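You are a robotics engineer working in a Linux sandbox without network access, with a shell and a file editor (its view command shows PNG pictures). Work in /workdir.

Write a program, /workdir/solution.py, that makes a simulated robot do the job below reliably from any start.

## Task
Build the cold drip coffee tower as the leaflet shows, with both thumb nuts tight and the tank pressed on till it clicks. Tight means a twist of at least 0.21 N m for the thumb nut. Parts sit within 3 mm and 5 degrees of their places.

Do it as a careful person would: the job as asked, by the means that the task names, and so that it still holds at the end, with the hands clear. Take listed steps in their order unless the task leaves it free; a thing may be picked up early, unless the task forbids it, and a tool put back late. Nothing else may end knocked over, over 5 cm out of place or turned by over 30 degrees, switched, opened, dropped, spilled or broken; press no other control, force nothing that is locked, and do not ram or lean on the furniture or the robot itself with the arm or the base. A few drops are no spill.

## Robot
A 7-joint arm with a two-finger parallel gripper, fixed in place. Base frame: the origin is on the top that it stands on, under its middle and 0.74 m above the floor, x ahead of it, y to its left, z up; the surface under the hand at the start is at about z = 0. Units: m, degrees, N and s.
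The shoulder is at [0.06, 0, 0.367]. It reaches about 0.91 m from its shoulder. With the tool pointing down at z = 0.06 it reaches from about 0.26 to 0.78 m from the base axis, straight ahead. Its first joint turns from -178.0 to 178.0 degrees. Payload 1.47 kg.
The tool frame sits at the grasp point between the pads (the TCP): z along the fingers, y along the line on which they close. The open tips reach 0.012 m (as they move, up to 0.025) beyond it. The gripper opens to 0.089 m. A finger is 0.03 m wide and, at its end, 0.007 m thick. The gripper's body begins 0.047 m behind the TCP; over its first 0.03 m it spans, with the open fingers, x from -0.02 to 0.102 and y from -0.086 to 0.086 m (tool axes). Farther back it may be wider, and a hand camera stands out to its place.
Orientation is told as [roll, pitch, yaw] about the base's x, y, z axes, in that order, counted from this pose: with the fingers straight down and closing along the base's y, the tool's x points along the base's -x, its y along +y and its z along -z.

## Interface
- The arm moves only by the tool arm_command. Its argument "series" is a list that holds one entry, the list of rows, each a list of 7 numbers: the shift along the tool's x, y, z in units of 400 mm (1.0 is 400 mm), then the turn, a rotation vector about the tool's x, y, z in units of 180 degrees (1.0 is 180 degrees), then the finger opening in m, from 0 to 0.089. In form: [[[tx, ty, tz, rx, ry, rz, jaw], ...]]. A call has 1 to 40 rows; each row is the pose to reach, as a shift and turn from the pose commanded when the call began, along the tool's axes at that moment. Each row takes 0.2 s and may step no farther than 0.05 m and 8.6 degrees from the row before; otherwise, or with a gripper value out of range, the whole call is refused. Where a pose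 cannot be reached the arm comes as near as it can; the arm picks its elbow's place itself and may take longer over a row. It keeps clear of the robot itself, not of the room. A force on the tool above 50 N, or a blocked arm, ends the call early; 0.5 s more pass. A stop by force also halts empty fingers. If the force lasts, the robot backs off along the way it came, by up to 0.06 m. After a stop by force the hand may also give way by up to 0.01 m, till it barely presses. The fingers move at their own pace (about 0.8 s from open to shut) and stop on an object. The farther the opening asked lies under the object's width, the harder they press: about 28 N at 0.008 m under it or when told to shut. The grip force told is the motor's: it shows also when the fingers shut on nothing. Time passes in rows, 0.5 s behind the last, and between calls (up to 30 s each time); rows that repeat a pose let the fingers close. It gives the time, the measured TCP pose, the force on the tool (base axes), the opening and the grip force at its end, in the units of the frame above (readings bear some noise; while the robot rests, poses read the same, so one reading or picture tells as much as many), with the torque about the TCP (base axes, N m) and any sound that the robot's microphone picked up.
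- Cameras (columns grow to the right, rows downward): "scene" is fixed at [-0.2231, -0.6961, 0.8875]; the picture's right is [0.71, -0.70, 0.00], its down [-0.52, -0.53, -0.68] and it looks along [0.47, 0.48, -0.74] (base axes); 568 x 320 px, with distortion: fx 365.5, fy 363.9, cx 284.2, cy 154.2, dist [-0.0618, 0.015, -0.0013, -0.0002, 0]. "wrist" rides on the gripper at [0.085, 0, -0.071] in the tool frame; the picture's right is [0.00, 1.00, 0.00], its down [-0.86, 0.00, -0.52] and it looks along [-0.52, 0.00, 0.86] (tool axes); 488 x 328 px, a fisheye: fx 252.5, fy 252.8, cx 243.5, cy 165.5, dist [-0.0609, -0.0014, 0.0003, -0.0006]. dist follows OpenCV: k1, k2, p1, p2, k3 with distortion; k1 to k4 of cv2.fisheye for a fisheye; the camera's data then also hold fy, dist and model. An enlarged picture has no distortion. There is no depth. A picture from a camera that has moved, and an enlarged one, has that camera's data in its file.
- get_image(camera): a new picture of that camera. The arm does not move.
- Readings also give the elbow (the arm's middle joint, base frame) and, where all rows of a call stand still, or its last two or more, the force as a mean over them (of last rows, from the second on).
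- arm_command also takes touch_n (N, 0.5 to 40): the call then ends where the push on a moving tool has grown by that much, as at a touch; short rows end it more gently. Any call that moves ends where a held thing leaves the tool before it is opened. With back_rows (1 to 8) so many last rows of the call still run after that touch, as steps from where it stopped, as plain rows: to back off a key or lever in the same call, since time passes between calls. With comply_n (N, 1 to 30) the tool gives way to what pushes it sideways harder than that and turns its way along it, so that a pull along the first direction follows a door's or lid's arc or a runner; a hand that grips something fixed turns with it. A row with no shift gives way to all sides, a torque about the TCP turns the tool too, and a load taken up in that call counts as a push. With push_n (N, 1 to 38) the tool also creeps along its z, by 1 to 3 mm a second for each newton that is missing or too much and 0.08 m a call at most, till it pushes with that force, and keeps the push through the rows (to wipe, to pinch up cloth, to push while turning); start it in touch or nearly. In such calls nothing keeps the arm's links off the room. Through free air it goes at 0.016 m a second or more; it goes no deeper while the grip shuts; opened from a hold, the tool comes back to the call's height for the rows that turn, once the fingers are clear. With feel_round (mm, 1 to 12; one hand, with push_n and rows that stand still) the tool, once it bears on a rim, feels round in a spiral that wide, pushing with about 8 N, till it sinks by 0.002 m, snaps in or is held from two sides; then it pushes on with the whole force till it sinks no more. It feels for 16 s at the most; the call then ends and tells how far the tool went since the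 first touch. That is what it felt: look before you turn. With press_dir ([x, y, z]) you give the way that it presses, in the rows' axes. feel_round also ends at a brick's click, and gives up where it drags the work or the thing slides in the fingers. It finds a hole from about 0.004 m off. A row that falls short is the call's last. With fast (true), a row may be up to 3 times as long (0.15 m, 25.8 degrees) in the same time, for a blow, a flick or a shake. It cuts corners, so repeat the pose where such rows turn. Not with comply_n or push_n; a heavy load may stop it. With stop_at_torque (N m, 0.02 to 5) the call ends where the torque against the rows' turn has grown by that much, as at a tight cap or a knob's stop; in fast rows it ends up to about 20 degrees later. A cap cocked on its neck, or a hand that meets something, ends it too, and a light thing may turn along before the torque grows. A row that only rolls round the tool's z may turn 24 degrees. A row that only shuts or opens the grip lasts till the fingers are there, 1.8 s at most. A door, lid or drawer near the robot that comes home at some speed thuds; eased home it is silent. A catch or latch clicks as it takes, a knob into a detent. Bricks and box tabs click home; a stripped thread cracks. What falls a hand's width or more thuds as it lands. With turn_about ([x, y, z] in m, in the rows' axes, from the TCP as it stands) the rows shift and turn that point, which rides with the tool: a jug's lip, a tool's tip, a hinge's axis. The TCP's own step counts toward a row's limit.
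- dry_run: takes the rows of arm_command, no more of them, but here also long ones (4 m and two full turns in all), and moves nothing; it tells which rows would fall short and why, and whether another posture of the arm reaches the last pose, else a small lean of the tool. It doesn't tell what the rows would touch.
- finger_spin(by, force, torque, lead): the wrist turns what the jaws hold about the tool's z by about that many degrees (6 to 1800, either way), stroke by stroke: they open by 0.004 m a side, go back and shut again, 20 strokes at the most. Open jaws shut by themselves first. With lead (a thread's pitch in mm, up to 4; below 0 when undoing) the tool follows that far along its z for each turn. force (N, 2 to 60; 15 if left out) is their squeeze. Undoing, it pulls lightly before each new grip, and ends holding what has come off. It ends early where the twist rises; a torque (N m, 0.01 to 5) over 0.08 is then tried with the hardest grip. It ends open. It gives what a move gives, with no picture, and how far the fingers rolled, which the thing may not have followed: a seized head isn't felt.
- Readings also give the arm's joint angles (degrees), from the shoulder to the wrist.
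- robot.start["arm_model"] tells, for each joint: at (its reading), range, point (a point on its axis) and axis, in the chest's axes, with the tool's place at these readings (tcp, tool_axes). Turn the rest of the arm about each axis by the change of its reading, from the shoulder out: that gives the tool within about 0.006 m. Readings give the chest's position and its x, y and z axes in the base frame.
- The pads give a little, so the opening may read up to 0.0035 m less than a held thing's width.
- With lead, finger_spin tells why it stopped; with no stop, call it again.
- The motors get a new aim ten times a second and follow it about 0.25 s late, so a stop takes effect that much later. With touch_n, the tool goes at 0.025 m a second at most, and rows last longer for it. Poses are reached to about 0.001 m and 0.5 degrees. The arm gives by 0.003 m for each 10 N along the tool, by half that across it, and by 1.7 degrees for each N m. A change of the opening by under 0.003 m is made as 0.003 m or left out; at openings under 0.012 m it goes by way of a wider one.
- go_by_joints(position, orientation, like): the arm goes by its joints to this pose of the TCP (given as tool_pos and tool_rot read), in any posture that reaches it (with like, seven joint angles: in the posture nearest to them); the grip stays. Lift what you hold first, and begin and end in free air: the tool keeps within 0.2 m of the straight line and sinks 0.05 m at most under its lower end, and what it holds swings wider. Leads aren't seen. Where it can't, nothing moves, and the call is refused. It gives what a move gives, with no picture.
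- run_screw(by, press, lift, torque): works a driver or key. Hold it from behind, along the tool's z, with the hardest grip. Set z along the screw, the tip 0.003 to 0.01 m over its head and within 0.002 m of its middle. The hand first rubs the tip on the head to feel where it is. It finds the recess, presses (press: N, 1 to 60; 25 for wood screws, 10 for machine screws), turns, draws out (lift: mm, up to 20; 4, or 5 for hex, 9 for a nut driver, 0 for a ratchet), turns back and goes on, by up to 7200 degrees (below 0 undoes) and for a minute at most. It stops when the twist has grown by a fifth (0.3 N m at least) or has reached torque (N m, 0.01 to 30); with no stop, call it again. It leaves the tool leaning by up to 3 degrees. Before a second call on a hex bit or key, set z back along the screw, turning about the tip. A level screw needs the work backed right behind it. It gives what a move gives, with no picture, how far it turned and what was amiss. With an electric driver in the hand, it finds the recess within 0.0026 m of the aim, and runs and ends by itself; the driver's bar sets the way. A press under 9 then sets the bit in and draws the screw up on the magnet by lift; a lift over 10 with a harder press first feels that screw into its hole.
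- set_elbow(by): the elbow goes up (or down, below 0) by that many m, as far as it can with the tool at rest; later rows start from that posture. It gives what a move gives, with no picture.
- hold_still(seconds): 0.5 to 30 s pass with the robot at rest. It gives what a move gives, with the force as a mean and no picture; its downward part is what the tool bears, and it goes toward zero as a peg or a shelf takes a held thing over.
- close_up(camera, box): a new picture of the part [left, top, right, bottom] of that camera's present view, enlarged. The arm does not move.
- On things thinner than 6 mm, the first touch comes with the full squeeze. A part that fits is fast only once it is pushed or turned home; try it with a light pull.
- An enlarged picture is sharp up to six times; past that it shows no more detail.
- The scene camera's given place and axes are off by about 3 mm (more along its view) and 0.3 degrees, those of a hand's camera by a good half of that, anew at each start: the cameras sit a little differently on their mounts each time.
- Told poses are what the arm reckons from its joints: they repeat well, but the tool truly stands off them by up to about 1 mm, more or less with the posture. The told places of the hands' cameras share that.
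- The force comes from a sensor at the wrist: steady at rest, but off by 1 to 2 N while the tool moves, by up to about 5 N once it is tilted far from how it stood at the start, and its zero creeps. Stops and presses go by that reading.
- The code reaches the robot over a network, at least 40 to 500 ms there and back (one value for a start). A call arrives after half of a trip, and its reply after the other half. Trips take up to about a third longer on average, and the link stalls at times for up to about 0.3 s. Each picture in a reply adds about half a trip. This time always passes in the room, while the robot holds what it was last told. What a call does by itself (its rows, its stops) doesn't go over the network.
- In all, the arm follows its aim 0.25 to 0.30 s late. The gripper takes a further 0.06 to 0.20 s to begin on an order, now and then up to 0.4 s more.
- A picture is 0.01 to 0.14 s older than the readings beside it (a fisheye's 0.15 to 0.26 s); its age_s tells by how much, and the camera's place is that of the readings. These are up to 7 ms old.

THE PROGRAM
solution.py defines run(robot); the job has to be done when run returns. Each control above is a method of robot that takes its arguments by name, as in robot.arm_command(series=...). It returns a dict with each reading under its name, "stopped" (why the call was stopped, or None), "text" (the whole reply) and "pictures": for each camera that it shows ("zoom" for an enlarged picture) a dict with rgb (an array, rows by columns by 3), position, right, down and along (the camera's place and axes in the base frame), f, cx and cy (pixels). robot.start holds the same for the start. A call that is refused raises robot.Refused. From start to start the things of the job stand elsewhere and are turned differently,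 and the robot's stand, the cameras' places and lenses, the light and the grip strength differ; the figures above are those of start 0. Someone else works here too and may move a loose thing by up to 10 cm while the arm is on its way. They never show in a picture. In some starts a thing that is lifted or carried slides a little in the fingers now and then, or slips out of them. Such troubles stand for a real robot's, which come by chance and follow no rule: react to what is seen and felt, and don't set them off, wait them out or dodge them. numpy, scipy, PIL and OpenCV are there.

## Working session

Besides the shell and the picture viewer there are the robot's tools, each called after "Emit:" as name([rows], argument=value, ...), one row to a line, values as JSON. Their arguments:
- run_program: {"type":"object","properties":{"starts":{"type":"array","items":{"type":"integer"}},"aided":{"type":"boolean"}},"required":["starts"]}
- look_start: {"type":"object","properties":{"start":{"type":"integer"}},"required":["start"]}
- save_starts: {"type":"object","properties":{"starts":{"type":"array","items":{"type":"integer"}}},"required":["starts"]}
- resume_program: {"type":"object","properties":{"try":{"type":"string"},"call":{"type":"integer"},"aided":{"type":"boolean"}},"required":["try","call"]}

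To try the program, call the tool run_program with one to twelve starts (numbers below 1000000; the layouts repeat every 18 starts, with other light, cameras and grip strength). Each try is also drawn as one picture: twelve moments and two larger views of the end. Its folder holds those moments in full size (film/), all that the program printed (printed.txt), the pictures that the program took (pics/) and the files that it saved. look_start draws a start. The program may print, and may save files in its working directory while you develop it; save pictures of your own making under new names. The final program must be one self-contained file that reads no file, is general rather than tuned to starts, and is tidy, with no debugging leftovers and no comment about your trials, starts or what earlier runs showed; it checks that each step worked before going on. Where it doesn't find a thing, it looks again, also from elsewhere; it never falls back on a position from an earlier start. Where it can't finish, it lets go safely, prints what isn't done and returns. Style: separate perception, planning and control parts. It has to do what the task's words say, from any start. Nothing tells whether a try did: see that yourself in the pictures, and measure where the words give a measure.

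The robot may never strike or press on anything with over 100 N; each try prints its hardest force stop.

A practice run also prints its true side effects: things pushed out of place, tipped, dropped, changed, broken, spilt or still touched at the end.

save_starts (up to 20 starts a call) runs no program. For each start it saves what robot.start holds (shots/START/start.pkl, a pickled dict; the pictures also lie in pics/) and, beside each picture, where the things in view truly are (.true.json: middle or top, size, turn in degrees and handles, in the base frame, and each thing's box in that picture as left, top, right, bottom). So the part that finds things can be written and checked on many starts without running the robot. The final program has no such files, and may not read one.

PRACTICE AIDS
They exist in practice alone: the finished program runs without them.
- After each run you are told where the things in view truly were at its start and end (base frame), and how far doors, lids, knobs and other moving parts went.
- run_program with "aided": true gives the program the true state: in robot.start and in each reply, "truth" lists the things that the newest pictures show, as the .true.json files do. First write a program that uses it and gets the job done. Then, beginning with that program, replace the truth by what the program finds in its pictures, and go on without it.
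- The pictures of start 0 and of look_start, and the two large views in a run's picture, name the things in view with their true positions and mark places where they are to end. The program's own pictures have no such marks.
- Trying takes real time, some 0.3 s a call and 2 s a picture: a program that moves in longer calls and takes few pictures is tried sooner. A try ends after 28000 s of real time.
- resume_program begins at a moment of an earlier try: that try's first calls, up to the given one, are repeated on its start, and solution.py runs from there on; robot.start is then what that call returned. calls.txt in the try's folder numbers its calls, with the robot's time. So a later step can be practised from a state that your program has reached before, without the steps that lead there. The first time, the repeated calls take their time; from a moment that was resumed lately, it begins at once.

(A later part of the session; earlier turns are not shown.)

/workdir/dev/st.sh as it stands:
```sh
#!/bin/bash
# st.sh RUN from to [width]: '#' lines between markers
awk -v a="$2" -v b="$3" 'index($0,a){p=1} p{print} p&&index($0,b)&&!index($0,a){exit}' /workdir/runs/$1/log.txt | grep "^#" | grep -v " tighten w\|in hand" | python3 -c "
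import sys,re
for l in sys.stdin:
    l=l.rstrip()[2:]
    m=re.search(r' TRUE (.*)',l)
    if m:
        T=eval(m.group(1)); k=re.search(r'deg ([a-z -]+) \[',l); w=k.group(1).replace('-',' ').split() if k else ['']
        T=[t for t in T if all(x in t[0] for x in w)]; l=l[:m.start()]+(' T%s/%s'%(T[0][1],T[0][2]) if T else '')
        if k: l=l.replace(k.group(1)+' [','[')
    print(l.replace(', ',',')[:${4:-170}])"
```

View /workdir/dev/v.png

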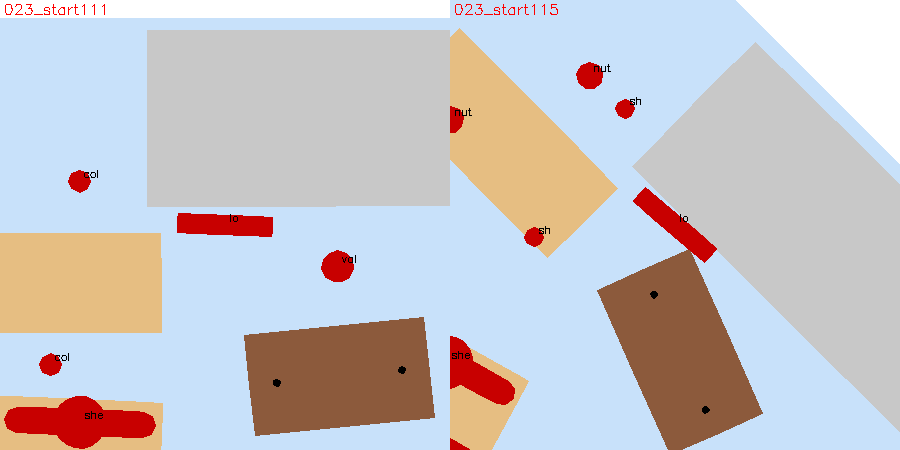

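```bash
cd /workdir; awk '/# DRAG/{n++} n==1{print} /^# guess/&&n==1{exit}' runs/023_start111/log.txt | grep -v "close_up\|hold_still\|go_by\|get_image\|^#" | cut -c1-260 | head -12; echo; dev/st.sh 023_start122 "FORCED" "=== STEP 3" 125 | grep -v "_fit_\|^guess\|_sight w\|_gripped" | head -24
```

```text
301 [985] arm_command {'series': '1 rows->[0.0, 0.0, 0.0, 0.0, 0.0, 0.0, 18.0]'} 562.0 [0.5606, 0.2999, 0.1482] [0.1, 0.3, -149.1] [0.0, 0.5, 0.2] [-0.07, 0.0, 0.0] 0.0184 0.1 [29.9, 34.2, 1.2, 100.4, -1.1, 45.2, 0.8] mean force: [0.21, 0.63, 0.14]
306 [996] arm_command {'series': '2 rows->[-0.6, 0.4, 80.0, -0.0, 0.0, -0.1, 18.0]', 'touch_n': 5} 576.0 [0.4677, 0.0188, 0.0871] [0.1, -0.1, 29.9] [-0.3, 0.2, 0.2] [-0.01, -0.03, 0.0] 0.0184 0.0 [-2.5, 18.3, 4.5, 141.7, -3.8, 20.1, 155.5] 
307 [997] arm_command {'series': '1 rows->[-0.0, -0.0, 22.0, 0.0, 0.0, 0.0, 18.0]', 'touch_n': 5} 577.6 [0.4675, 0.0192, 0.0654] [0.1, -0.1, 29.9] [0.0, 0.5, 0.7] [-0.05, 0.0, 0.0] 0.0184 0.0 [-1.7, 22.3, 3.6, 141.1, -4.4, 16.6, 155.9] 
310 [1001] arm_command {'series': '7 rows->[-0.1, 0.1, 18.0, -0.0, -0.0, -0.1, 18.0]', 'touch_n': 5} 581.7 [0.468, 0.0185, 0.0473] [0.0, -0.1, 29.9] [0.4, 0.6, 0.5] [-0.07, 0.06, 0.01] 0.0184 0.1 [-1.0, 25.8, 2.8, 140.3, -4.6, 13.8, 156.1] 
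311 [1002] arm_command {'series': '1 rows->[0.0, 0.0, 0.0, 0.0, 0.0, 0.0, 0.0]'} 583.1 [0.4678, 0.0186, 0.0472] [0.1, -0.1, 29.9] [0.4, 0.7, 0.4] [-0.08, 0.06, 0.01] 0.0 20.2 [-1.0, 25.8, 2.8, 140.4, -4.6, 13.8, 156.1] mean force: [0.36, 0.61, 0.4]
312 [1003] arm_command {'series': '5 rows->[0.0, -0.0, 7.0, 0.0, 0.0, 0.0, 0.0]', 'touch_n': 3} 584.7 [0.4675, 0.0187, 0.0438] [0.1, -0.1, 29.9] [-0.1, 0.4, 1.0] [-0.03, -0.01, 0.0] 0.0 20.2 [-0.8, 26.5, 2.6, 140.2, -4.6, 13.3, 156.1] stopped in row 5: the for
313 [1005] arm_command {'series': '10 rows->[45.0, 0.1, -0.0, 0.0, 0.0, 0.0, 0.0]', 'touch_n': 12} 587.4 [0.4293, -0.0041, 0.0439] [0.0, -0.2, 29.9] [0.1, 0.4, 0.7] [-0.05, 0.0, 0.0] 0.0 20.3 [-3.7, 22.9, 2.1, 148.0, -4.4, 8.9, 152.7] 
314 [1005] arm_command {'series': '4 rows->[-0.0, 0.0, -123.3, 0.0, 0.0, 0.0, 0.0]'} 589.0 [0.4286, -0.0038, 0.1668] [0.0, -0.2, 29.9] [0.4, 0.4, 0.5] [-0.05, 0.04, 0.0] 0.0 20.2 [-4.8, -1.8, 4.2, 149.5, 0.5, 32.1, 149.1] 
315 [1006] arm_command {'series': '1 rows->[0.0, 0.0, 0.0, 0.0, 0.0, 0.0, 89.0]'} 590.7 [0.4287, -0.0039, 0.1667] [0.1, -0.1, 29.9] [0.5, 0.5, 0.3] [-0.06, 0.07, 0.0] 0.0888 0.1 [-4.8, -1.7, 4.2, 149.4, 0.4, 32.3, 149.1] mean force: [0.31, 0.4, 0.46]

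FORCED DROP long sleeve [548.8,-30.6,102.9] t0.1 y90.0
RECOVER Trouble forced drop
move 0.7s long sleeve [603.5,12.3,62.5] t0.0 y0.0 hold 0 room 26.7 spot None
d030 _sight_seat w1.38 ev0.90 len0.24 d [-0.8,-0.1,-0.2] 0.2deg [213.8,-161.1,121.4] t0.0 y50.1 
d031 _sight_seat w1.39 ev0.90 len0.13 d [0.0,-0.0,0.1] 0.0deg rod [168.9,-214.8,121.5] t0.0 y50.1
insert True [-0.2,0.4,-0.4]
d035 sits_right w1.19 ev0.93 len0.27 d [-0.3,-0.6,-0.4] 0.0deg [168.7,-215.4,74.1] t0.0 y50.1  T[0.169,-0.215,0.075]/0
=== STEP 1 long sleeve call 162
move 0.6s long sleeve [320.0,260.0,52.5] t0.0 y180.0 hold 0 room 60.0 spot None
d042 _sight_seat w1.33 ev0.88 len0.19 d [-0.7,-0.1,0.2] 0.5deg [213.1,-161.2,121.8] t0.0 y50.7 
d043 _sight_seat w1.36 ev0.91 len0.08 d [-0.1,-0.0,-0.2] 0.0deg rod [257.4,-107.1,121.7] t0.0 y50.7
insert True [0.3,0.1,-0.8]
d047 sits_right w1.13 ev0.88 len0.27 d [0.8,0.5,-0.6] 0.0deg [258.1,-106.6,74.1] t0.0 y50.7  T[0.258,-0.106,0.075]/0
=== STEP 2 carafe call 202
move 1.0s carafe [110.0,-457.4,37.5] t0.0 y0.0 hold 0 room 59.9 spot None
RECOVER Astray the hand met something on its way to the carafe
d050 identify 2.1s [60.0,-480.0,37.0] carafe [61.0,-481.7,36.7] t0.0 y0.0 ev0.00
move 1.0s carafe [61.0,-481.7,37.5] t0.0 y0.0 hold 0 room 60.0 spot None
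d058 _sight_seat w1.43 ev0.95 len0.12 d [0.5,0.6,-0.3] 0.3deg [213.5,-160.6,121.3] t0.0 y50.4 
insert True [-0.2,-0.1,-0.2]
d062 sits_right w0.81 ev0.77 len0.65 d [-0.4,0.3,-0.5] 0.7deg [213.2,-160.4,58.7] t0.7 y50.4  T[0.213,-0.161,0.059]/0
d063 sits_right w0.86 ev0.81 len0.65 d [-0.5,0.8,-1.3] 0.2deg [213.0,-159.8,57.9] t0.2 y50.4  T[0.213,-0.161,0.059]/0
=== STEP 3 wide-hole shelf call 264
```

```bash
cd /workdir; dev/st.sh 023_start122 "=== STEP 3" "not to be found" 135 | grep -v "^guess\|_sight w" | head -34; awk '/=== STEP 3/{p=1} p&&/_sight_seat/{q=1} q{print} /RECOVER Trouble the arm was/&&q{exit}' runs/023_start122/log.txt | grep "arm_command\|go_by" | sed -E "s/\{'series': '//; s/\{'position.*\} //" | awk '{print}' | grep "stopped" | cut -c1-175 | awk 'NR<=6 || NR%8==0' | head -16
```

```text
=== STEP 3 wide-hole shelf call 264
move 0.3s wide-hole shelf [303.3,114.2,25.0] t0.0 y15.3 hold 0 room 50.0 spot None
d066 _gripped w1.21 ev0.85 len0.72 d [-0.5,-0.2,-0.0] 0.1deg [303.3,113.9,25.0] t0.0 y15.3  T[0.304,0.115,0.025]/0
d067 _fit_slid w1.26 ev0.90 len0.71 d [0.2,0.0,-0.7] 0.5deg [303.5,113.9,24.3] t0.5 y15.3  T[0.304,0.115,0.025]/0
d068 _fit_held w0.96 ev0.65 len0.71 d [-0.4,-0.2,-0.0] 0.0deg [303.1,114.2,145.6] t0.2 y15.4  T[0.304,0.115,0.143]/2
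d069 _fit_slid w1.20 ev0.86 len0.72 d [0.5,-0.1,-3.4] 1.7deg [304.0,114.3,142.2] t1.5 y15.7  T[0.304,0.115,0.143]/2
d070 _fit_held REJECT ev0.62 len0.71 d [0.0,0.0,0.0] 0.0deg [303.6,114.4,144.9] t0.3 y15.4  T[0.304,0.115,0.143]/2
d071 _sight_seat w1.46 ev0.98 len0.07 d [1.3,-1.2,-0.1] 1.5deg [214.9,-161.8,121.5] t0.0 y51.9 
d072 _fit_held w1.21 ev0.90 len0.71 d [-0.2,-0.1,-0.0] 0.0deg [182.9,-135.0,278.2] t0.2 y-129.9  T[0.184,-0.135,0.279]/0
d073 _fit_slid w1.24 ev0.92 len0.71 d [-0.3,-0.1,-0.2] 0.7deg [182.8,-135.0,278.0] t0.7 y-129.8  T[0.184,-0.135,0.279]/0
d074 _fit_held w0.97 ev0.67 len0.72 d [0.1,0.0,-0.0] 0.1deg [183.5,-134.8,280.9] t1.2 y-130.2  T[0.184,-0.135,0.279]/0
insert False [0.1,0.1,100.6]
d075 _sight_seat w1.46 ev0.98 len0.07 d [-0.1,-0.1,-0.2] 0.0deg [214.8,-161.9,121.4] t0.0 y51.9 
d076 _fit_held REJECT ev0.53 len0.73 d [0.0,0.0,0.0] 0.0deg [182.2,-135.3,277.9] t0.3 y-129.4  T[0.183,-0.135,0.283]/11
d077 _fit_slid w1.17 ev0.84 len0.73 d [-0.0,0.1,3.5] 8.8deg [182.2,-135.3,281.4] t8.5 y-129.2  T[0.183,-0.135,0.283]/11
d078 _fit_held REJECT ev0.50 len0.72 d [0.0,0.0,0.0] 0.0deg [182.6,-135.2,280.6] t1.2 y-129.6  T[0.183,-0.135,0.283]/11
RECOVER Trouble the wide-hole shelf has slid in the fingers
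d079 _fit_held w1.27 ev0.84 len0.73 d [-0.1,0.3,0.0] 0.2deg [279.6,299.7,125.0] t0.1 y-36.5  T[0.28,0.3,0.127]/3
d080 _fit_slid w1.38 ev0.93 len0.61 d [-0.1,0.2,0.9] 2.6deg [279.5,299.6,125.9] t2.7 y-36.5  T[0.28,0.3,0.127]/3
d081 _fit_held REJECT ev0.50 len0.72 d [0.0,0.0,0.0] 0.0deg [279.6,299.9,124.3] t8.3 y-36.2  T[0.28,0.3,0.127]/3
move 0.2s wide-hole shelf [280.0,300.0,5.0] t0.0 y-36.3 hold 0 room 60.0 spot None
d084 _gripped w1.33 ev0.89 len0.72 d [-0.2,-0.0,-0.0] 0.6deg [280.0,299.5,5.0] t0.0 y-35.2  T[0.28,0.3,0.005]/0
d085 _fit_slid w1.35 ev0.91 len0.71 d [0.2,-0.3,-0.6] 0.2deg [280.2,299.3,4.4] t0.2 y-35.1  T[0.28,0.3,0.005]/0
d086 _fit_held w1.33 ev0.90 len0.72 d [0.1,-0.1,-0.0] 0.2deg [280.4,299.8,124.8] t0.0 y-35.4  T[0.28,0.3,0.125]/0
d087 _fit_slid w1.36 ev0.92 len0.71 d [0.2,-0.4,-0.9] 0.3deg [280.5,299.5,124.0] t0.4 y-35.1  T[0.28,0.3,0.125]/0
d088 _fit_held w1.36 ev0.92 len0.71 d [-0.0,-0.0,-0.0] 0.0deg [280.4,299.6,124.2] t0.2 y-35.2  T[0.28,0.3,0.125]/0
d089 _sight_seat w1.21 ev0.87 len0.07 d [-0.3,-0.1,-0.9] 0.1deg [214.5,-162.0,120.7] t0.0 y51.8 
d090 _fit_held w1.24 ev0.90 len0.73 d [-0.0,-0.0,-0.0] 4.5deg [182.5,-136.5,277.6] t0.1 y-123.7  T[0.183,-0.137,0.278]/0
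d091 _fit_slid w1.27 ev0.92 len0.71 d [-0.8,-0.2,-1.1] 4.9deg [181.7,-136.7,276.4] t0.7 y-123.3  T[0.183,-0.137,0.278]/0
d092 _fit_held w1.29 ev0.94 len0.71 d [-0.2,0.1,-0.0] 4.6deg [182.1,-136.6,276.9] t0.2 y-123.5  T[0.183,-0.137,0.278]/0
insert False [-2.5,0.6,116.1]
d093 _sight_seat w1.14 ev0.84 len0.07 d [0.2,0.2,-0.2] 0.1deg [214.7,-161.8,121.4] t0.0 y51.7 
d094 _fit_held w1.22 ev0.87 len0.73 d [-0.8,-0.2,0.0] 5.2deg [182.3,-137.0,277.7] t0.1 y-123.0  T[0.183,-0.137,0.279]/2
d095 _fit_slid w1.24 ev0.89 len0.76 d [-0.8,-0.3,-0.2] 5.5deg [182.2,-137.0,277.5] t1.5 y-122.8  T[0.183,-0.137,0.279]/2
298 [907] arm_command 3 rows->[-0.1, 2.6, 102.0, 0.0, 0.0, 0.0, 3.5]', 'touch_n': 6} 495.1 [0.2323, -0.1756, 0.2576] [-1.8, -0.1, -128.9] [0.0, 0.7, -0.5] [-0.01, -0.02, -0.01
299 [908] arm_command 3 rows->[-0.1, 2.4, 94.2, 0.0, 0.0, 0.0, 3.5]', 'touch_n': 10} 496.4 [0.2322, -0.1757, 0.256] [-1.5, 0.3, -128.7] [-0.6, 1.2, 0.6] [0.03, -0.01, 0.02] 0.
318 [942] arm_command 16 rows->[-3.1, -1.4, 23.8, 0.0, 0.0, 0.0, 3.5]', 'touch_n': 4} 522.3 [0.2946, 0.3149, 0.0278] [3.3, 7.3, -36.4] [0.4, 0.0, 0.3] [0.0, -0.02, -0.02] 0.01
351 [992] arm_command 9 rows->[-0.0, 0.0, 12.0, 0.0, 0.0, 0.0, 3.5]', 'touch_n': 4} 564.8 [0.2306, -0.1754, 0.2689] [-0.1, 0.2, -128.8] [-0.1, 0.4, 0.4] [0.02, -0.02, -0.02] 0
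352 [994] arm_command 5 rows->[-0.0, 0.0, 7.0, 0.0, 0.0, 0.0, 3.5]', 'touch_n': 8} 566.2 [0.2308, -0.1756, 0.2687] [-0.1, 0.2, -128.8] [0.2, 0.3, 0.3] [0.05, -0.02, -0.02] 0.0
355 [998] arm_command 7 rows->[-0.0, 0.0, 9.8, 0.0, 0.0, 0.0, 3.5]', 'touch_n': 4} 570.0 [0.2314, -0.1747, 0.2686] [-0.1, 0.2, -128.8] [0.2, 0.0, 0.0] [0.0, 0.0, -0.02] 0.0145
359 [1003] arm_command 7 rows->[-0.0, 0.0, 9.8, 0.0, 0.0, 0.0, 3.5]', 'touch_n': 4} 574.9 [0.2295, -0.1765, 0.2685] [-0.1, 0.2, -128.8] [0.1, -0.1, -0.1] [0.06, -0.04, -0.03] 
375 [1023] arm_command 7 rows->[-0.0, 0.0, 9.8, 0.0, 0.0, 0.0, 3.5]', 'touch_n': 4} 595.5 [0.2292, -0.175, 0.2682] [-0.1, 0.2, -128.8] [0.3, 0.0, -0.1] [0.02, 0.01, -0.02] 0.0
391 [1045] arm_command 7 rows->[-0.0, 0.0, 9.8, 0.0, 0.0, 0.0, 3.5]', 'touch_n': 4} 616.0 [0.2305, -0.1775, 0.2682] [-0.1, 0.2, -128.8] [0.2, -0.1, 0.2] [0.02, 0.02, -0.03] 0.
407 [1070] arm_command 7 rows->[-0.0, 0.0, 9.8, 0.0, 0.0, 0.0, 3.5]', 'touch_n': 4} 636.6 [0.2287, -0.174, 0.2683] [-0.1, 0.2, -128.8] [0.0, -0.1, 0.4] [0.08, -0.06, -0.03] 0.
423 [1098] arm_command 7 rows->[-0.0, 0.0, 9.8, 0.0, 0.0, 0.0, 3.5]', 'touch_n': 4} 657.1 [0.2278, -0.175, 0.268] [-0.1, 0.2, -128.8] [0.1, 0.1, 0.1] [0.04, -0.02, -0.03] 0.01
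```

```bash
cd /workdir && wc -l src/* && ls runs | tail -30
```

```text
   205 src/00_head.py
   138 src/10_robot.py
   337 src/20_parts.py
   137 src/30_view.py
   204 src/32_fit.py
   186 src/35_detect.py
    51 src/40_camera.py
   332 src/50_plan.py
   100 src/70_arm.py
   150 src/75_scout.py
   202 src/80_hand.py
   163 src/85_fitter.py
   111 src/90_build.py
  2316 total
017_start85
017_start87
017_start88
017_start89
019_start72
020_start72
021_start100
021_start101
021_start102
021_start104
021_start106
021_start107
021_start92
021_start94
021_start95
021_start96
021_start98
021_start99
023_start108
023_start109
023_start110
023_start111
023_start113
023_start115
023_start117
023_start119
023_start121
023_start122
023_start123
023_start124
```

```bash
cd /workdir && cat src/80_hand.py
```

```text
# ======================================================================================
# Control: taking parts and setting them down
# ======================================================================================

class Astray(Trouble):
    """A part is not where it was; it should be somewhere round a point."""

    def __init__(self, message, around):
        super().__init__(message)
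        self.around = around


class TowerShifted(Trouble):
    """The base is not where it was."""


class Hand:
    """Takes a part, keeps track of how it sits between the fingers, and lets go of it."""

    def __init__(self, arm, camera, planner):
        self.arm, self.camera, self.planner, self.world = arm, camera, planner, planner.world
        self.kind = self.hold = self.first_hold = self.seeming = self.origin = None
        self.way_out, self.free_level = [], 0.0

    @property
    def part(self):
        return Thing(self.kind, self.arm.at @ inverse(self.hold.tool))

    @property
    def points(self):
        return load_points(self.kind, self.hold)

    def look(self, thing):
        return self.camera.zoom(thing.skin(0.01), 0.012)

    def _sight(self, move, views):
        """Adds a look at the part to the views, and gives the way's poses for where the part shows in them."""
        thing, way = move.thing, move.pick
        view = self.look(thing)
        if view is not None:
            slack, screens = PROPPED if thing.propped else SHIFTED, self.world.standing(thing)
            views.append(view)
            seen, _ = local_fit(Thing(thing.kind, way.at), views, slack, screens)
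            if len(views) > 1 and (seen is None or not borne_out(seen, [view], screens)):
                seen, _ = local_fit(Thing(thing.kind, way.at), [view], slack, screens)
            if seen is None:
                raise Astray(f"the {thing.kind.name} is not where it was", thing.middle)
            thing.at = self.world.grounded(seen).at
        poses = [(thing.at if views else way.at) @ inverse(way.at) @ T for T in way.poses]
        if gap(poses[-1], way.poses[-1])[0] > np.clip(way.room - 0.001, 0.002, 0.008):
            raise Trouble(f"the {thing.kind.name} stands aside from where it was expected")
        return poses

    def _feel_to(self, target, thing, step):
        if self.arm.line(target, step, touch_n=5) and gap(self.arm.at, target)[0] > 0.003:
            raise Astray(f"the hand met something on its way to the {thing.kind.name}", thing.middle)

    def _approach(self, move):
        """Goes down the way to the part, by sight."""
        views = []
        self.arm.set_jaw(move.pick.jaw)
        self.arm.travel(move.pick.joints, hand_points(move.pick.jaw)[::3])
        poses = self._sight(move, views)
        self.way_out = poses[-2::-1]
        for target in poses[1:-1]:
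            self._feel_to(target, move.thing, 0.04)
        poses = self._sight(move, views)
        if gap(self.arm.aim, poses[-2])[0] > 0.0015:
            self.arm.go(poses[-2])
        self._feel_to(poses[-1], move.thing, 0.003)
        self.way_out = poses[-2::-1]

    def _gripped(self, thing, hold, view):
        """Where the part is once the pads have shut on it: midway between them, and on the ground as before."""
        across, planned = self.arm.at[:3, 1] * (1, 1, 0), thing.at @ hold.tool
        centred = shifted(planned, across * (across @ (self.arm.at - planned)[:3, 3])) @ inverse(hold.shut.tool)
        part = self.world.grounded(Thing(thing.kind, centred))
        from_above = view is not None and angle_between(part.middle - view.eye, -Z) < 55
        return from_above and local_fit(part, [view], GRIPPED, self.world.standing())[0] or part

    def take(self, move):
        """Takes the part and lifts it clear."""
        thing, width = move.thing, move.hold.width
        self._approach(move)
        self.arm.set_jaw(width - 0.012)
        self.arm.rest()
        if not -0.006 < self.arm.opening - width < 0.005:
            self.arm.set_jaw(move.pick.jaw)
            raise Astray(f"the fingers did not close on the {thing.kind.name}", thing.middle)
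        self.world.loose.remove(thing)
        view = self.look(thing)
        part = self._gripped(thing, move.hold, view)
        self.hold = self.first_hold = Hold(width, inverse(part.at) @ self.arm.at)
        self.seeming = inverse(self.arm.at) @ (self._fit_slid(part, view)[0] or part).at
        self.kind, self.origin = thing.kind, move.pick
        self.withdraw()
        self.check()

    def drag(self, move):
        """Draws the part along under the tips of the shut fingers."""
        self._approach(move)
        self.way_out, self.free_level = [], move.pick.poses[0][2, 3]
        self.arm.set_jaw(0.0)
        self.lower(self.arm.aim[2, 3] - 0.007, slowly=0.007, touch=3)
        self.arm.line(shifted(self.arm.aim, move.drag), 0.005, touch_n=12)
        self.withdraw()

    def withdraw(self):
        """Goes back up into free air, the way it came."""
        for target in self.way_out:
            if target[2, 3] > self.arm.at[2, 3] + 0.002:
                self.arm.go(target)
        self.arm.rise(self.free_level)
        self.way_out, self.free_level = [], 0.0

    def holds(self):
        return self.hold is not None and self.arm.opening > self.hold.width - 0.007

    def _fit_held(self, part, view):
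        if not part.kind.round:
            return local_fit(part, [view], TURNED)
        return local_fit(part, [view], HELD, frame=pose(part.middle, turn_between(Z, part.middle - view.eye)))

    def _fit_slid(self, part, view):
        return local_fit(part, [view], SLID, frame=self.arm.at) if part.kind.round else local_fit(part, [view], TIPPED)

    def check(self):
        """Looks how the part sits in the fingers by now.

        Depth is hard to tell. So the part counts as slid only where that fits the picture clearly better than
        both the place where it was gripped and the place where it seemed to be then."""
        view, part = self.look(self.part), self.part
        if not self.holds():
            raise Trouble(f"the {self.kind.name} slipped out of the fingers")
        if view is None:
            return
        (held, firm), (slid, loose) = self._fit_held(part, view), self._fit_slid(part, view)
        firm = max(firm, self._fit_held(Thing(self.kind, self.arm.at @ self.seeming), view)[1])
        seen = (slid if loose > firm + 0.11 else held) or slid or local_fit(part, [view], TIPPED)[0]
        if seen is not None and gap(seen.at, part.at)[0] > 0.0005:
            self.hold = Hold(self.hold.width, inverse(seen.at) @ self.arm.at)

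    def sits_badly(self):
        shift, angle = gap(self.hold.tool, self.first_hold.tool)
        return shift > 0.006 or angle > 7

    def lower(self, level, slowly, touch=4):
        """Lowers the tool to level, the last stretch slowly, and tells whether it touched something before."""
        for aim, step in ((level + slowly, 0.04), (level, 0.0015)):
            drop = self.arm.aim[2, 3] - aim
            if drop > 0.002 and self.arm.line(shifted(self.arm.aim, -Z * drop), step, touch_n=touch):
                return True
        return False

    def let_go(self, jaw):
        """Opens the fingers and gives the part as it was left. From then on, withdrawing takes the fingers well over it."""
        part = self.part
        self.arm.set_jaw(jaw)
        self.kind = self.hold = None
        lowest = apply(self.arm.at, finger_points(0.0))[:, 2].min()
        self.free_level = self.arm.at[2, 3] + max(s.top for s in part.solids) + 0.025 - lowest
        return part

    def way_to(self, goal, top):
        """The way that brings the part to goal, or to just over it where the fingers reach lower than the part."""
        for over in (0, 0.0015, 0.003):
            way = self.planner.place(self.part, shifted(goal, Z * over), self.hold, top)
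            if way is not None:
                return way
        raise Trouble(f"the {self.kind.name} is not held so that it can be put in its place")

    def set_down(self, spot):
        """Stands the part on the table at spot."""
        way = self.way_to(spot, SPOT_TOP)
        self.arm.travel(way.joints, self.points)
        self.check()
        tool = way.at @ self.hold.tool
        self.arm.go(shifted(tool, Z * (way.poses[0][2, 3] - tool[2, 3])))
        self.way_out = [self.arm.aim]
        self.lower(tool[2, 3] - 0.012, slowly=0.024)
        self.world.admit([Thing(self.let_go(way.jaw).kind, way.at)])
        self.withdraw()

    def put_back(self):
        """Leaves the part where it was taken."""
        way = self.origin
        self.arm.travel(way.joints, self.points)
        self.way_out = way.poses[-2::-1]
        for target in way.poses[1:]:
            if self.arm.line(target, 0.005, touch_n=4):
                break
        self.world.loose.append(Thing(self.let_go(way.jaw).kind, way.at))
        self.withdraw()

    def empty(self):
        """Sets down what it holds, and rises into free air."""
        self.withdraw()
        if self.holds():
            spot = self.planner.spot_for(self.part, self.hold)
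            self.put_back() if spot is None else self.set_down(spot)
```

```bash
cd /workdir && cat src/85_fitter.py src/90_build.py
```

```text
# ======================================================================================
# Control: building parts in
# ======================================================================================

# Small steps aside, along the tool's x and y, at which a part that meets a rim is tried.
PROBES = sorted((0.0012 * (a * X + b * heading(60)) for a in range(-2, 3) for b in range(-2, 3) if abs(a + b) < 3),
                key=lambda aside: np.linalg.norm(aside * (1, 1.25, 0) + 0.0001 * X))


class Fitter:
    """Brings the part in the hand onto its seat, fastens it, and looks whether it sits right."""
    TIGHT, PITCH, STROKE = 0.3, 1.25, 140

    def __init__(self, hand):
        self.hand, self.arm, self.camera, self.planner, self.world = hand, hand.arm, hand.camera, hand.planner, hand.world

    def _side_looks(self, spots):
        """Enlarged pictures of the spots (a point and a margin each) from both sides of the present pose."""
        hover, views = self.arm.aim, []
        aside = unit(hover[:3, 1] * (1, 1, 0)) * 0.04
        for look in [T for T in (shifted(hover, aside), shifted(hover, -aside))
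                     if self.planner.can_shift(self.arm.joints, T, self.hand.points)] or [hover]:
            self.arm.go(look)
            views += [self.camera.zoom(point, margin, self.hand.part.solids) for point, margin in spots]
        return views

    def _sight_seat(self, step):
        """The step's seat, as the camera shows it from here. The tower is moved as far as it is seen to have moved."""
        base, mate = self.world.base, self.world.mate(step)
        mouth = apply(step.seat(mate), Z * step.depth)
        if mate is base:
            model, floor = Thing(RODS, base.at), 0.172
            views = self._side_looks([(apply(base.at, (x, 0, ROD_TOP - 0.008)), 0.024) for x in (-ROD_X, ROD_X)])
        else:
            model, floor = mate, mouth[2] - 0.03
            views = self._side_looks([(mouth, 0.04)])
        screens = [box((-2, 2), (-2, 2), (-1, floor))] + [s for t in self.world.built if t is not mate for s in t.solids]
        seen, _ = local_fit(model, views, SHIFTED, screens)
        if seen is None:
            raise TowerShifted(f"the {mate.kind.name} is not where it was")
        self.world.move_tower(seen.at @ inverse(model.at) @ base.at)
        seat = step.seat(Thing(mate.kind, seen.at))
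        if step.x:
            rod = Thing(ROD, seen.at @ pose(X * step.x))
            seat = shifted(seat, (local_fit(rod, views, SEATED, screens)[0] or rod).middle - rod.middle)
        return seat

    def _insert(self, step, tool):
        """Lowers the part till it rests on its seat, where the tool is at the pose tool, and tells whether it got there."""
        rest, mouth, rim = tool[2, 3] + step.proud, tool[2, 3] + step.depth, -np.inf
        deep = mouth > rest + 0.012
        probed = mouth - 0.006 if deep else rest - 0.004

        def entered():
            level = self.arm.at[2, 3]
            return level < (mouth - 0.004 if deep else rest + 0.0022) or level < rim - 0.0038 or not self.hand.holds()

        for count, aside in enumerate(PROBES):
            if count:
                rim = max(rim, self.arm.at[2, 3])
                self.arm.rise(max(rim + 0.003, mouth + 0.003))
                self.arm.go(shifted(tool, turn(Z, bearing(tool[:3, 1]) - 90) @ aside + Z * (self.arm.aim - tool)[2, 3]))
            for touch in (4, 8):
                if not entered():
                    self.hand.lower(probed, slowly=mouth + 0.006 - probed, touch=touch)
            if entered():
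                break
        else:
            return False
        for touch in (6, 10) if deep else ():
            if self.arm.at[2, 3] > rest + 0.0015 and self.hand.holds():
                self.hand.lower(rest - 0.005, slowly=0.013, touch=touch)
        return not deep or self.arm.at[2, 3] < rest + 0.005

    def _press(self, clicks):
        """Presses the tank on, ever harder, till more than that many clicks have been heard; tells whether they have."""
        for force in (12, 24, 32, 38, 38):
            if self.arm.clicks == clicks and self.hand.holds():
                self.arm.push_down(force)
        return self.arm.clicks > clicks

    def build_in(self, step):
        """Brings the part in the hand to its seat, and lets go of it there."""
        seat = step.seat(self.world.mate(step))
        way = self.hand.way_to(seat, TOWER_TOP)
        clicks = self.arm.clicks
        for _ in range(2):
            self.arm.travel(way.joints, self.hand.points)
            sighted = self._sight_seat(step)
            self.hand.check()
            if self.hand.sits_badly():
                raise Trouble(f"the {step.kind.name} has slid in the fingers")
            tool = sighted @ inverse(seat) @ way.at @ self.hand.hold.tool
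            self.arm.go(shifted(tool, Z * (way.poses[0] - way.poses[-1])[2, 3]))
            self.hand.free_level = self.arm.aim[2, 3]
            if self._insert(step, tool) and (step.kind is not TANK or self._press(clicks)):
                break
            self.hand.withdraw()
        else:
            raise Trouble(f"the {step.kind.name} does not go onto its seat")
        hover = self.hand.free_level
        self.hand.let_go(way.jaw)
        self.hand.free_level = max(hover, self.hand.free_level)
        return sighted

    def _nut_grip(self, nut, rise=0.0):
        """The tool's pose at the start of a stroke."""
        axes = tool_axes(bearing(nut.middle - SHOULDER) + 180 + self.STROKE / 2)
        return pose(nut.at[:3, 3] + Z * (NUT.fitting[0].tool[2, 3] + rise), axes)

    def reach_nut(self, nut):
        """Brings the open fingers from elsewhere round a nut that sits on its rod."""
        jaw = NUT.fitting[0].width + 0.018
        joints = self.planner.posture(self._nut_grip(nut, 0.08), hand_points(jaw)[::3])
        if joints is None:
            raise Trouble("the hand cannot get at the thumb nut")
        self.arm.set_jaw(jaw)
        self.arm.travel(joints, hand_points(jaw)[::3])
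        self.hand.free_level = self.arm.aim[2, 3]
        self.hand.lower(self._nut_grip(nut)[2, 3], slowly=0.02)

    def tighten(self, seat, level):
        """Turns the nut that sits level over seat till it is tight. Each stroke is set on it by sight."""
        nut = Thing(NUT, shifted(seat, Z * level))
        for _ in range(30):
            views = [self.hand.look(nut)]
            self.arm.go(self._nut_grip(nut))
            views.append(self.hand.look(nut))
            seen, _ = local_fit(nut, views, SEATED)
            seen = seen or local_fit(nut, views, LOOSENED)[0]
            if seen is None:
                raise Astray("the thumb nut is not on its rod", nut.middle)
            if gap(self._nut_grip(seen), self.arm.aim)[0] > 0.0006:
                self.arm.go(self._nut_grip(seen))
            if self.arm.spin(self.STROKE, self.TIGHT, self.PITCH) and seen.at[2, 3] < seat[2, 3] + 0.0025:
                return shifted(seat, (seen.at - seat)[:3, 3] * (1, 1, 0))
            nut = Thing(NUT, shifted(seen.at, -Z * 0.001 * self.PITCH * self.STROKE / 360))
        raise Trouble("the thumb nut does not get tight")

    def sits_right(self, step, seat, views):
        """Whether the views show the part on its seat; if so it is entered as built."""
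        part = Thing(step.kind, seat)
        may_tip = step.kind.round and not step.x
        seen, worth = local_fit(part, views, LEANING if may_tip else SEATED, self.world.standing())
        tipped, gain = local_fit(part, views, TIPPED, self.world.standing()) if may_tip else (None, 0.0)
        seen = tipped if gain > worth + 0.08 else seen
        if seen is None:
            return False
        off = seen.middle - part.middle
        if np.hypot(*off[:2]) > (0.0045 if step.x else 0.003) or abs(off[2]) > 0.0025 or seen.tilt > 3.5:
            return False
        self.world.built.append(Thing(step.kind, shifted(seat, off * (1, 1, 0))))
        return True

    def leave(self, step, seat):
        """Takes the open hand up and away, and tells whether the part is seen on its seat on the way."""
        part = Thing(step.kind, seat)
        self.arm.rise(self.arm.aim[2, 3] + 0.02)
        views = [self.hand.look(part)]
        self.hand.withdraw()
        return self.sits_right(step, seat, views + [self.hand.look(part)])


# ======================================================================================
# Control: the job
# ======================================================================================

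class Builder:
    """Carries out the leaflet's steps, and gets over what goes wrong in them."""

    def __init__(self, robot):
        pictures = robot.start["pictures"]
        self.world = World(find_table([View(pictures["scene"]), View(pictures["wrist"], robot.start["opening"])]))
        self.planner = Planner(Kinematics(robot.start), self.world)
        self.arm = Arm(robot, self.planner)
        self.camera = Camera(robot, self.arm)
        self.scout = Scout(self.arm, self.camera, self.planner)
        self.hand = Hand(self.arm, self.camera, self.planner)
        self.fitter = Fitter(self.hand)

    def _finish(self, step, seat, level):
        """Fastens a part that the open fingers stand round, level over its seat, and leaves it."""
        if step.kind is NUT:
            seat = self.fitter.tighten(seat, level)
        if not self.fitter.leave(step, seat):
            raise Astray(f"the {step.kind.name} is not on its seat", seat[:3, 3])

    def _attempt(self, step):
        """Makes the next move toward the step's end."""
        if not self.world.loose_of(step.kind):
            self.scout.search(step.kind, self.world.base.middle)
        if not self.world.loose_of(step.kind):
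            raise Trouble(f"the {step.kind.name} is not to be found")
        parts = self.world.loose_of(step.kind)
        try:
            move = self.planner.move(parts, step.seat(self.world.mate(step)))
        except Trouble as trouble:
            raise Astray(trouble, parts[0].middle) from None
        if move.drag is not None:
            self.hand.drag(move)
            return self.scout.search(move.thing.kind, move.thing.middle + move.drag)
        self.hand.take(move)
        if move.spot is not None:
            self.hand.set_down(move.spot)
            if move.spot[2, 3] > 0.001:
                self.scout.search(move.thing.kind, move.spot[:3, 3])
        elif self.hand.sits_badly():
            raise Trouble(f"the {step.kind.name} has slid in the fingers")
        else:
            self._finish(step, self.fitter.build_in(step), step.proud)

    def _look_at_seat(self, step):
        """Looks from two sides for a part that was lost over its seat, and tells whether it is there.

        One that sits right is entered as built; a nut on its rod is tightened; one that sits badly is entered as loose."""
        seat = step.seat(self.world.mate(step))
        part = Thing(step.kind, shifted(seat, Z * step.proud / 2))
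        views = self.scout.views_round(part)
        if step.kind not in (NUT, TANK) and self.fitter.sits_right(step, seat, views):
            return True
        seen, _ = local_fit(part, views, LOOSENED if step.x else TIPPED, self.world.standing())
        if seen is not None and step.kind is NUT:
            self.fitter.reach_nut(seen)
            self._finish(step, seat, (seen.at - seat)[2, 3])
        elif seen is not None:
            self.world.loose.append(seen)
        return seen is not None

    def _recover(self, step, trouble):
        """Gets the hand free and the world right again."""
        around = getattr(trouble, "around", None)
        self.arm.rest()
        if self.hand.hold is not None and not self.hand.holds():
            around = self.hand.let_go(self.hand.hold.width + 0.01).middle
        self.hand.empty()
        seat = step.seat(self.world.mate(step))
        over_seat = around is not None and np.linalg.norm((around - seat[:3, 3])[:2]) < 0.05
        if isinstance(trouble, TowerShifted) or over_seat:
            self.scout.find_tower()
        if around is not None and not (over_seat and self._look_at_seat(step)):
            self.scout.search(step.kind, around)

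    def do(self, step):
        done, troubles = len(self.world.built) + 1, []
        for _ in range(12):
            try:
                if troubles:
                    self._recover(step, troubles.pop())
                if len(self.world.built) < done:
                    self._attempt(step)
            except Trouble as trouble:
                print(f"Trying again: {trouble}.")
                troubles.append(trouble)
            if len(self.world.built) == done:
                return
        raise Trouble(f"the {step.kind.name} could not be built in")


def run(robot):
    builder = None
    try:
        builder = Builder(robot)
        builder.scout.explore()
        for step in STEPS:
            builder.do(step)
        print("The tower is built.")
    except (Trouble, robot.Refused) as trouble:
        left = STEPS[len(builder.world.built) if builder else 0:]
        print(f"Stopped: {trouble}. Not built in: {', '.join(step.kind.name for step in left)}.")
    if builder:
        with suppress(Trouble, robot.Refused):
            builder.hand.empty()
```

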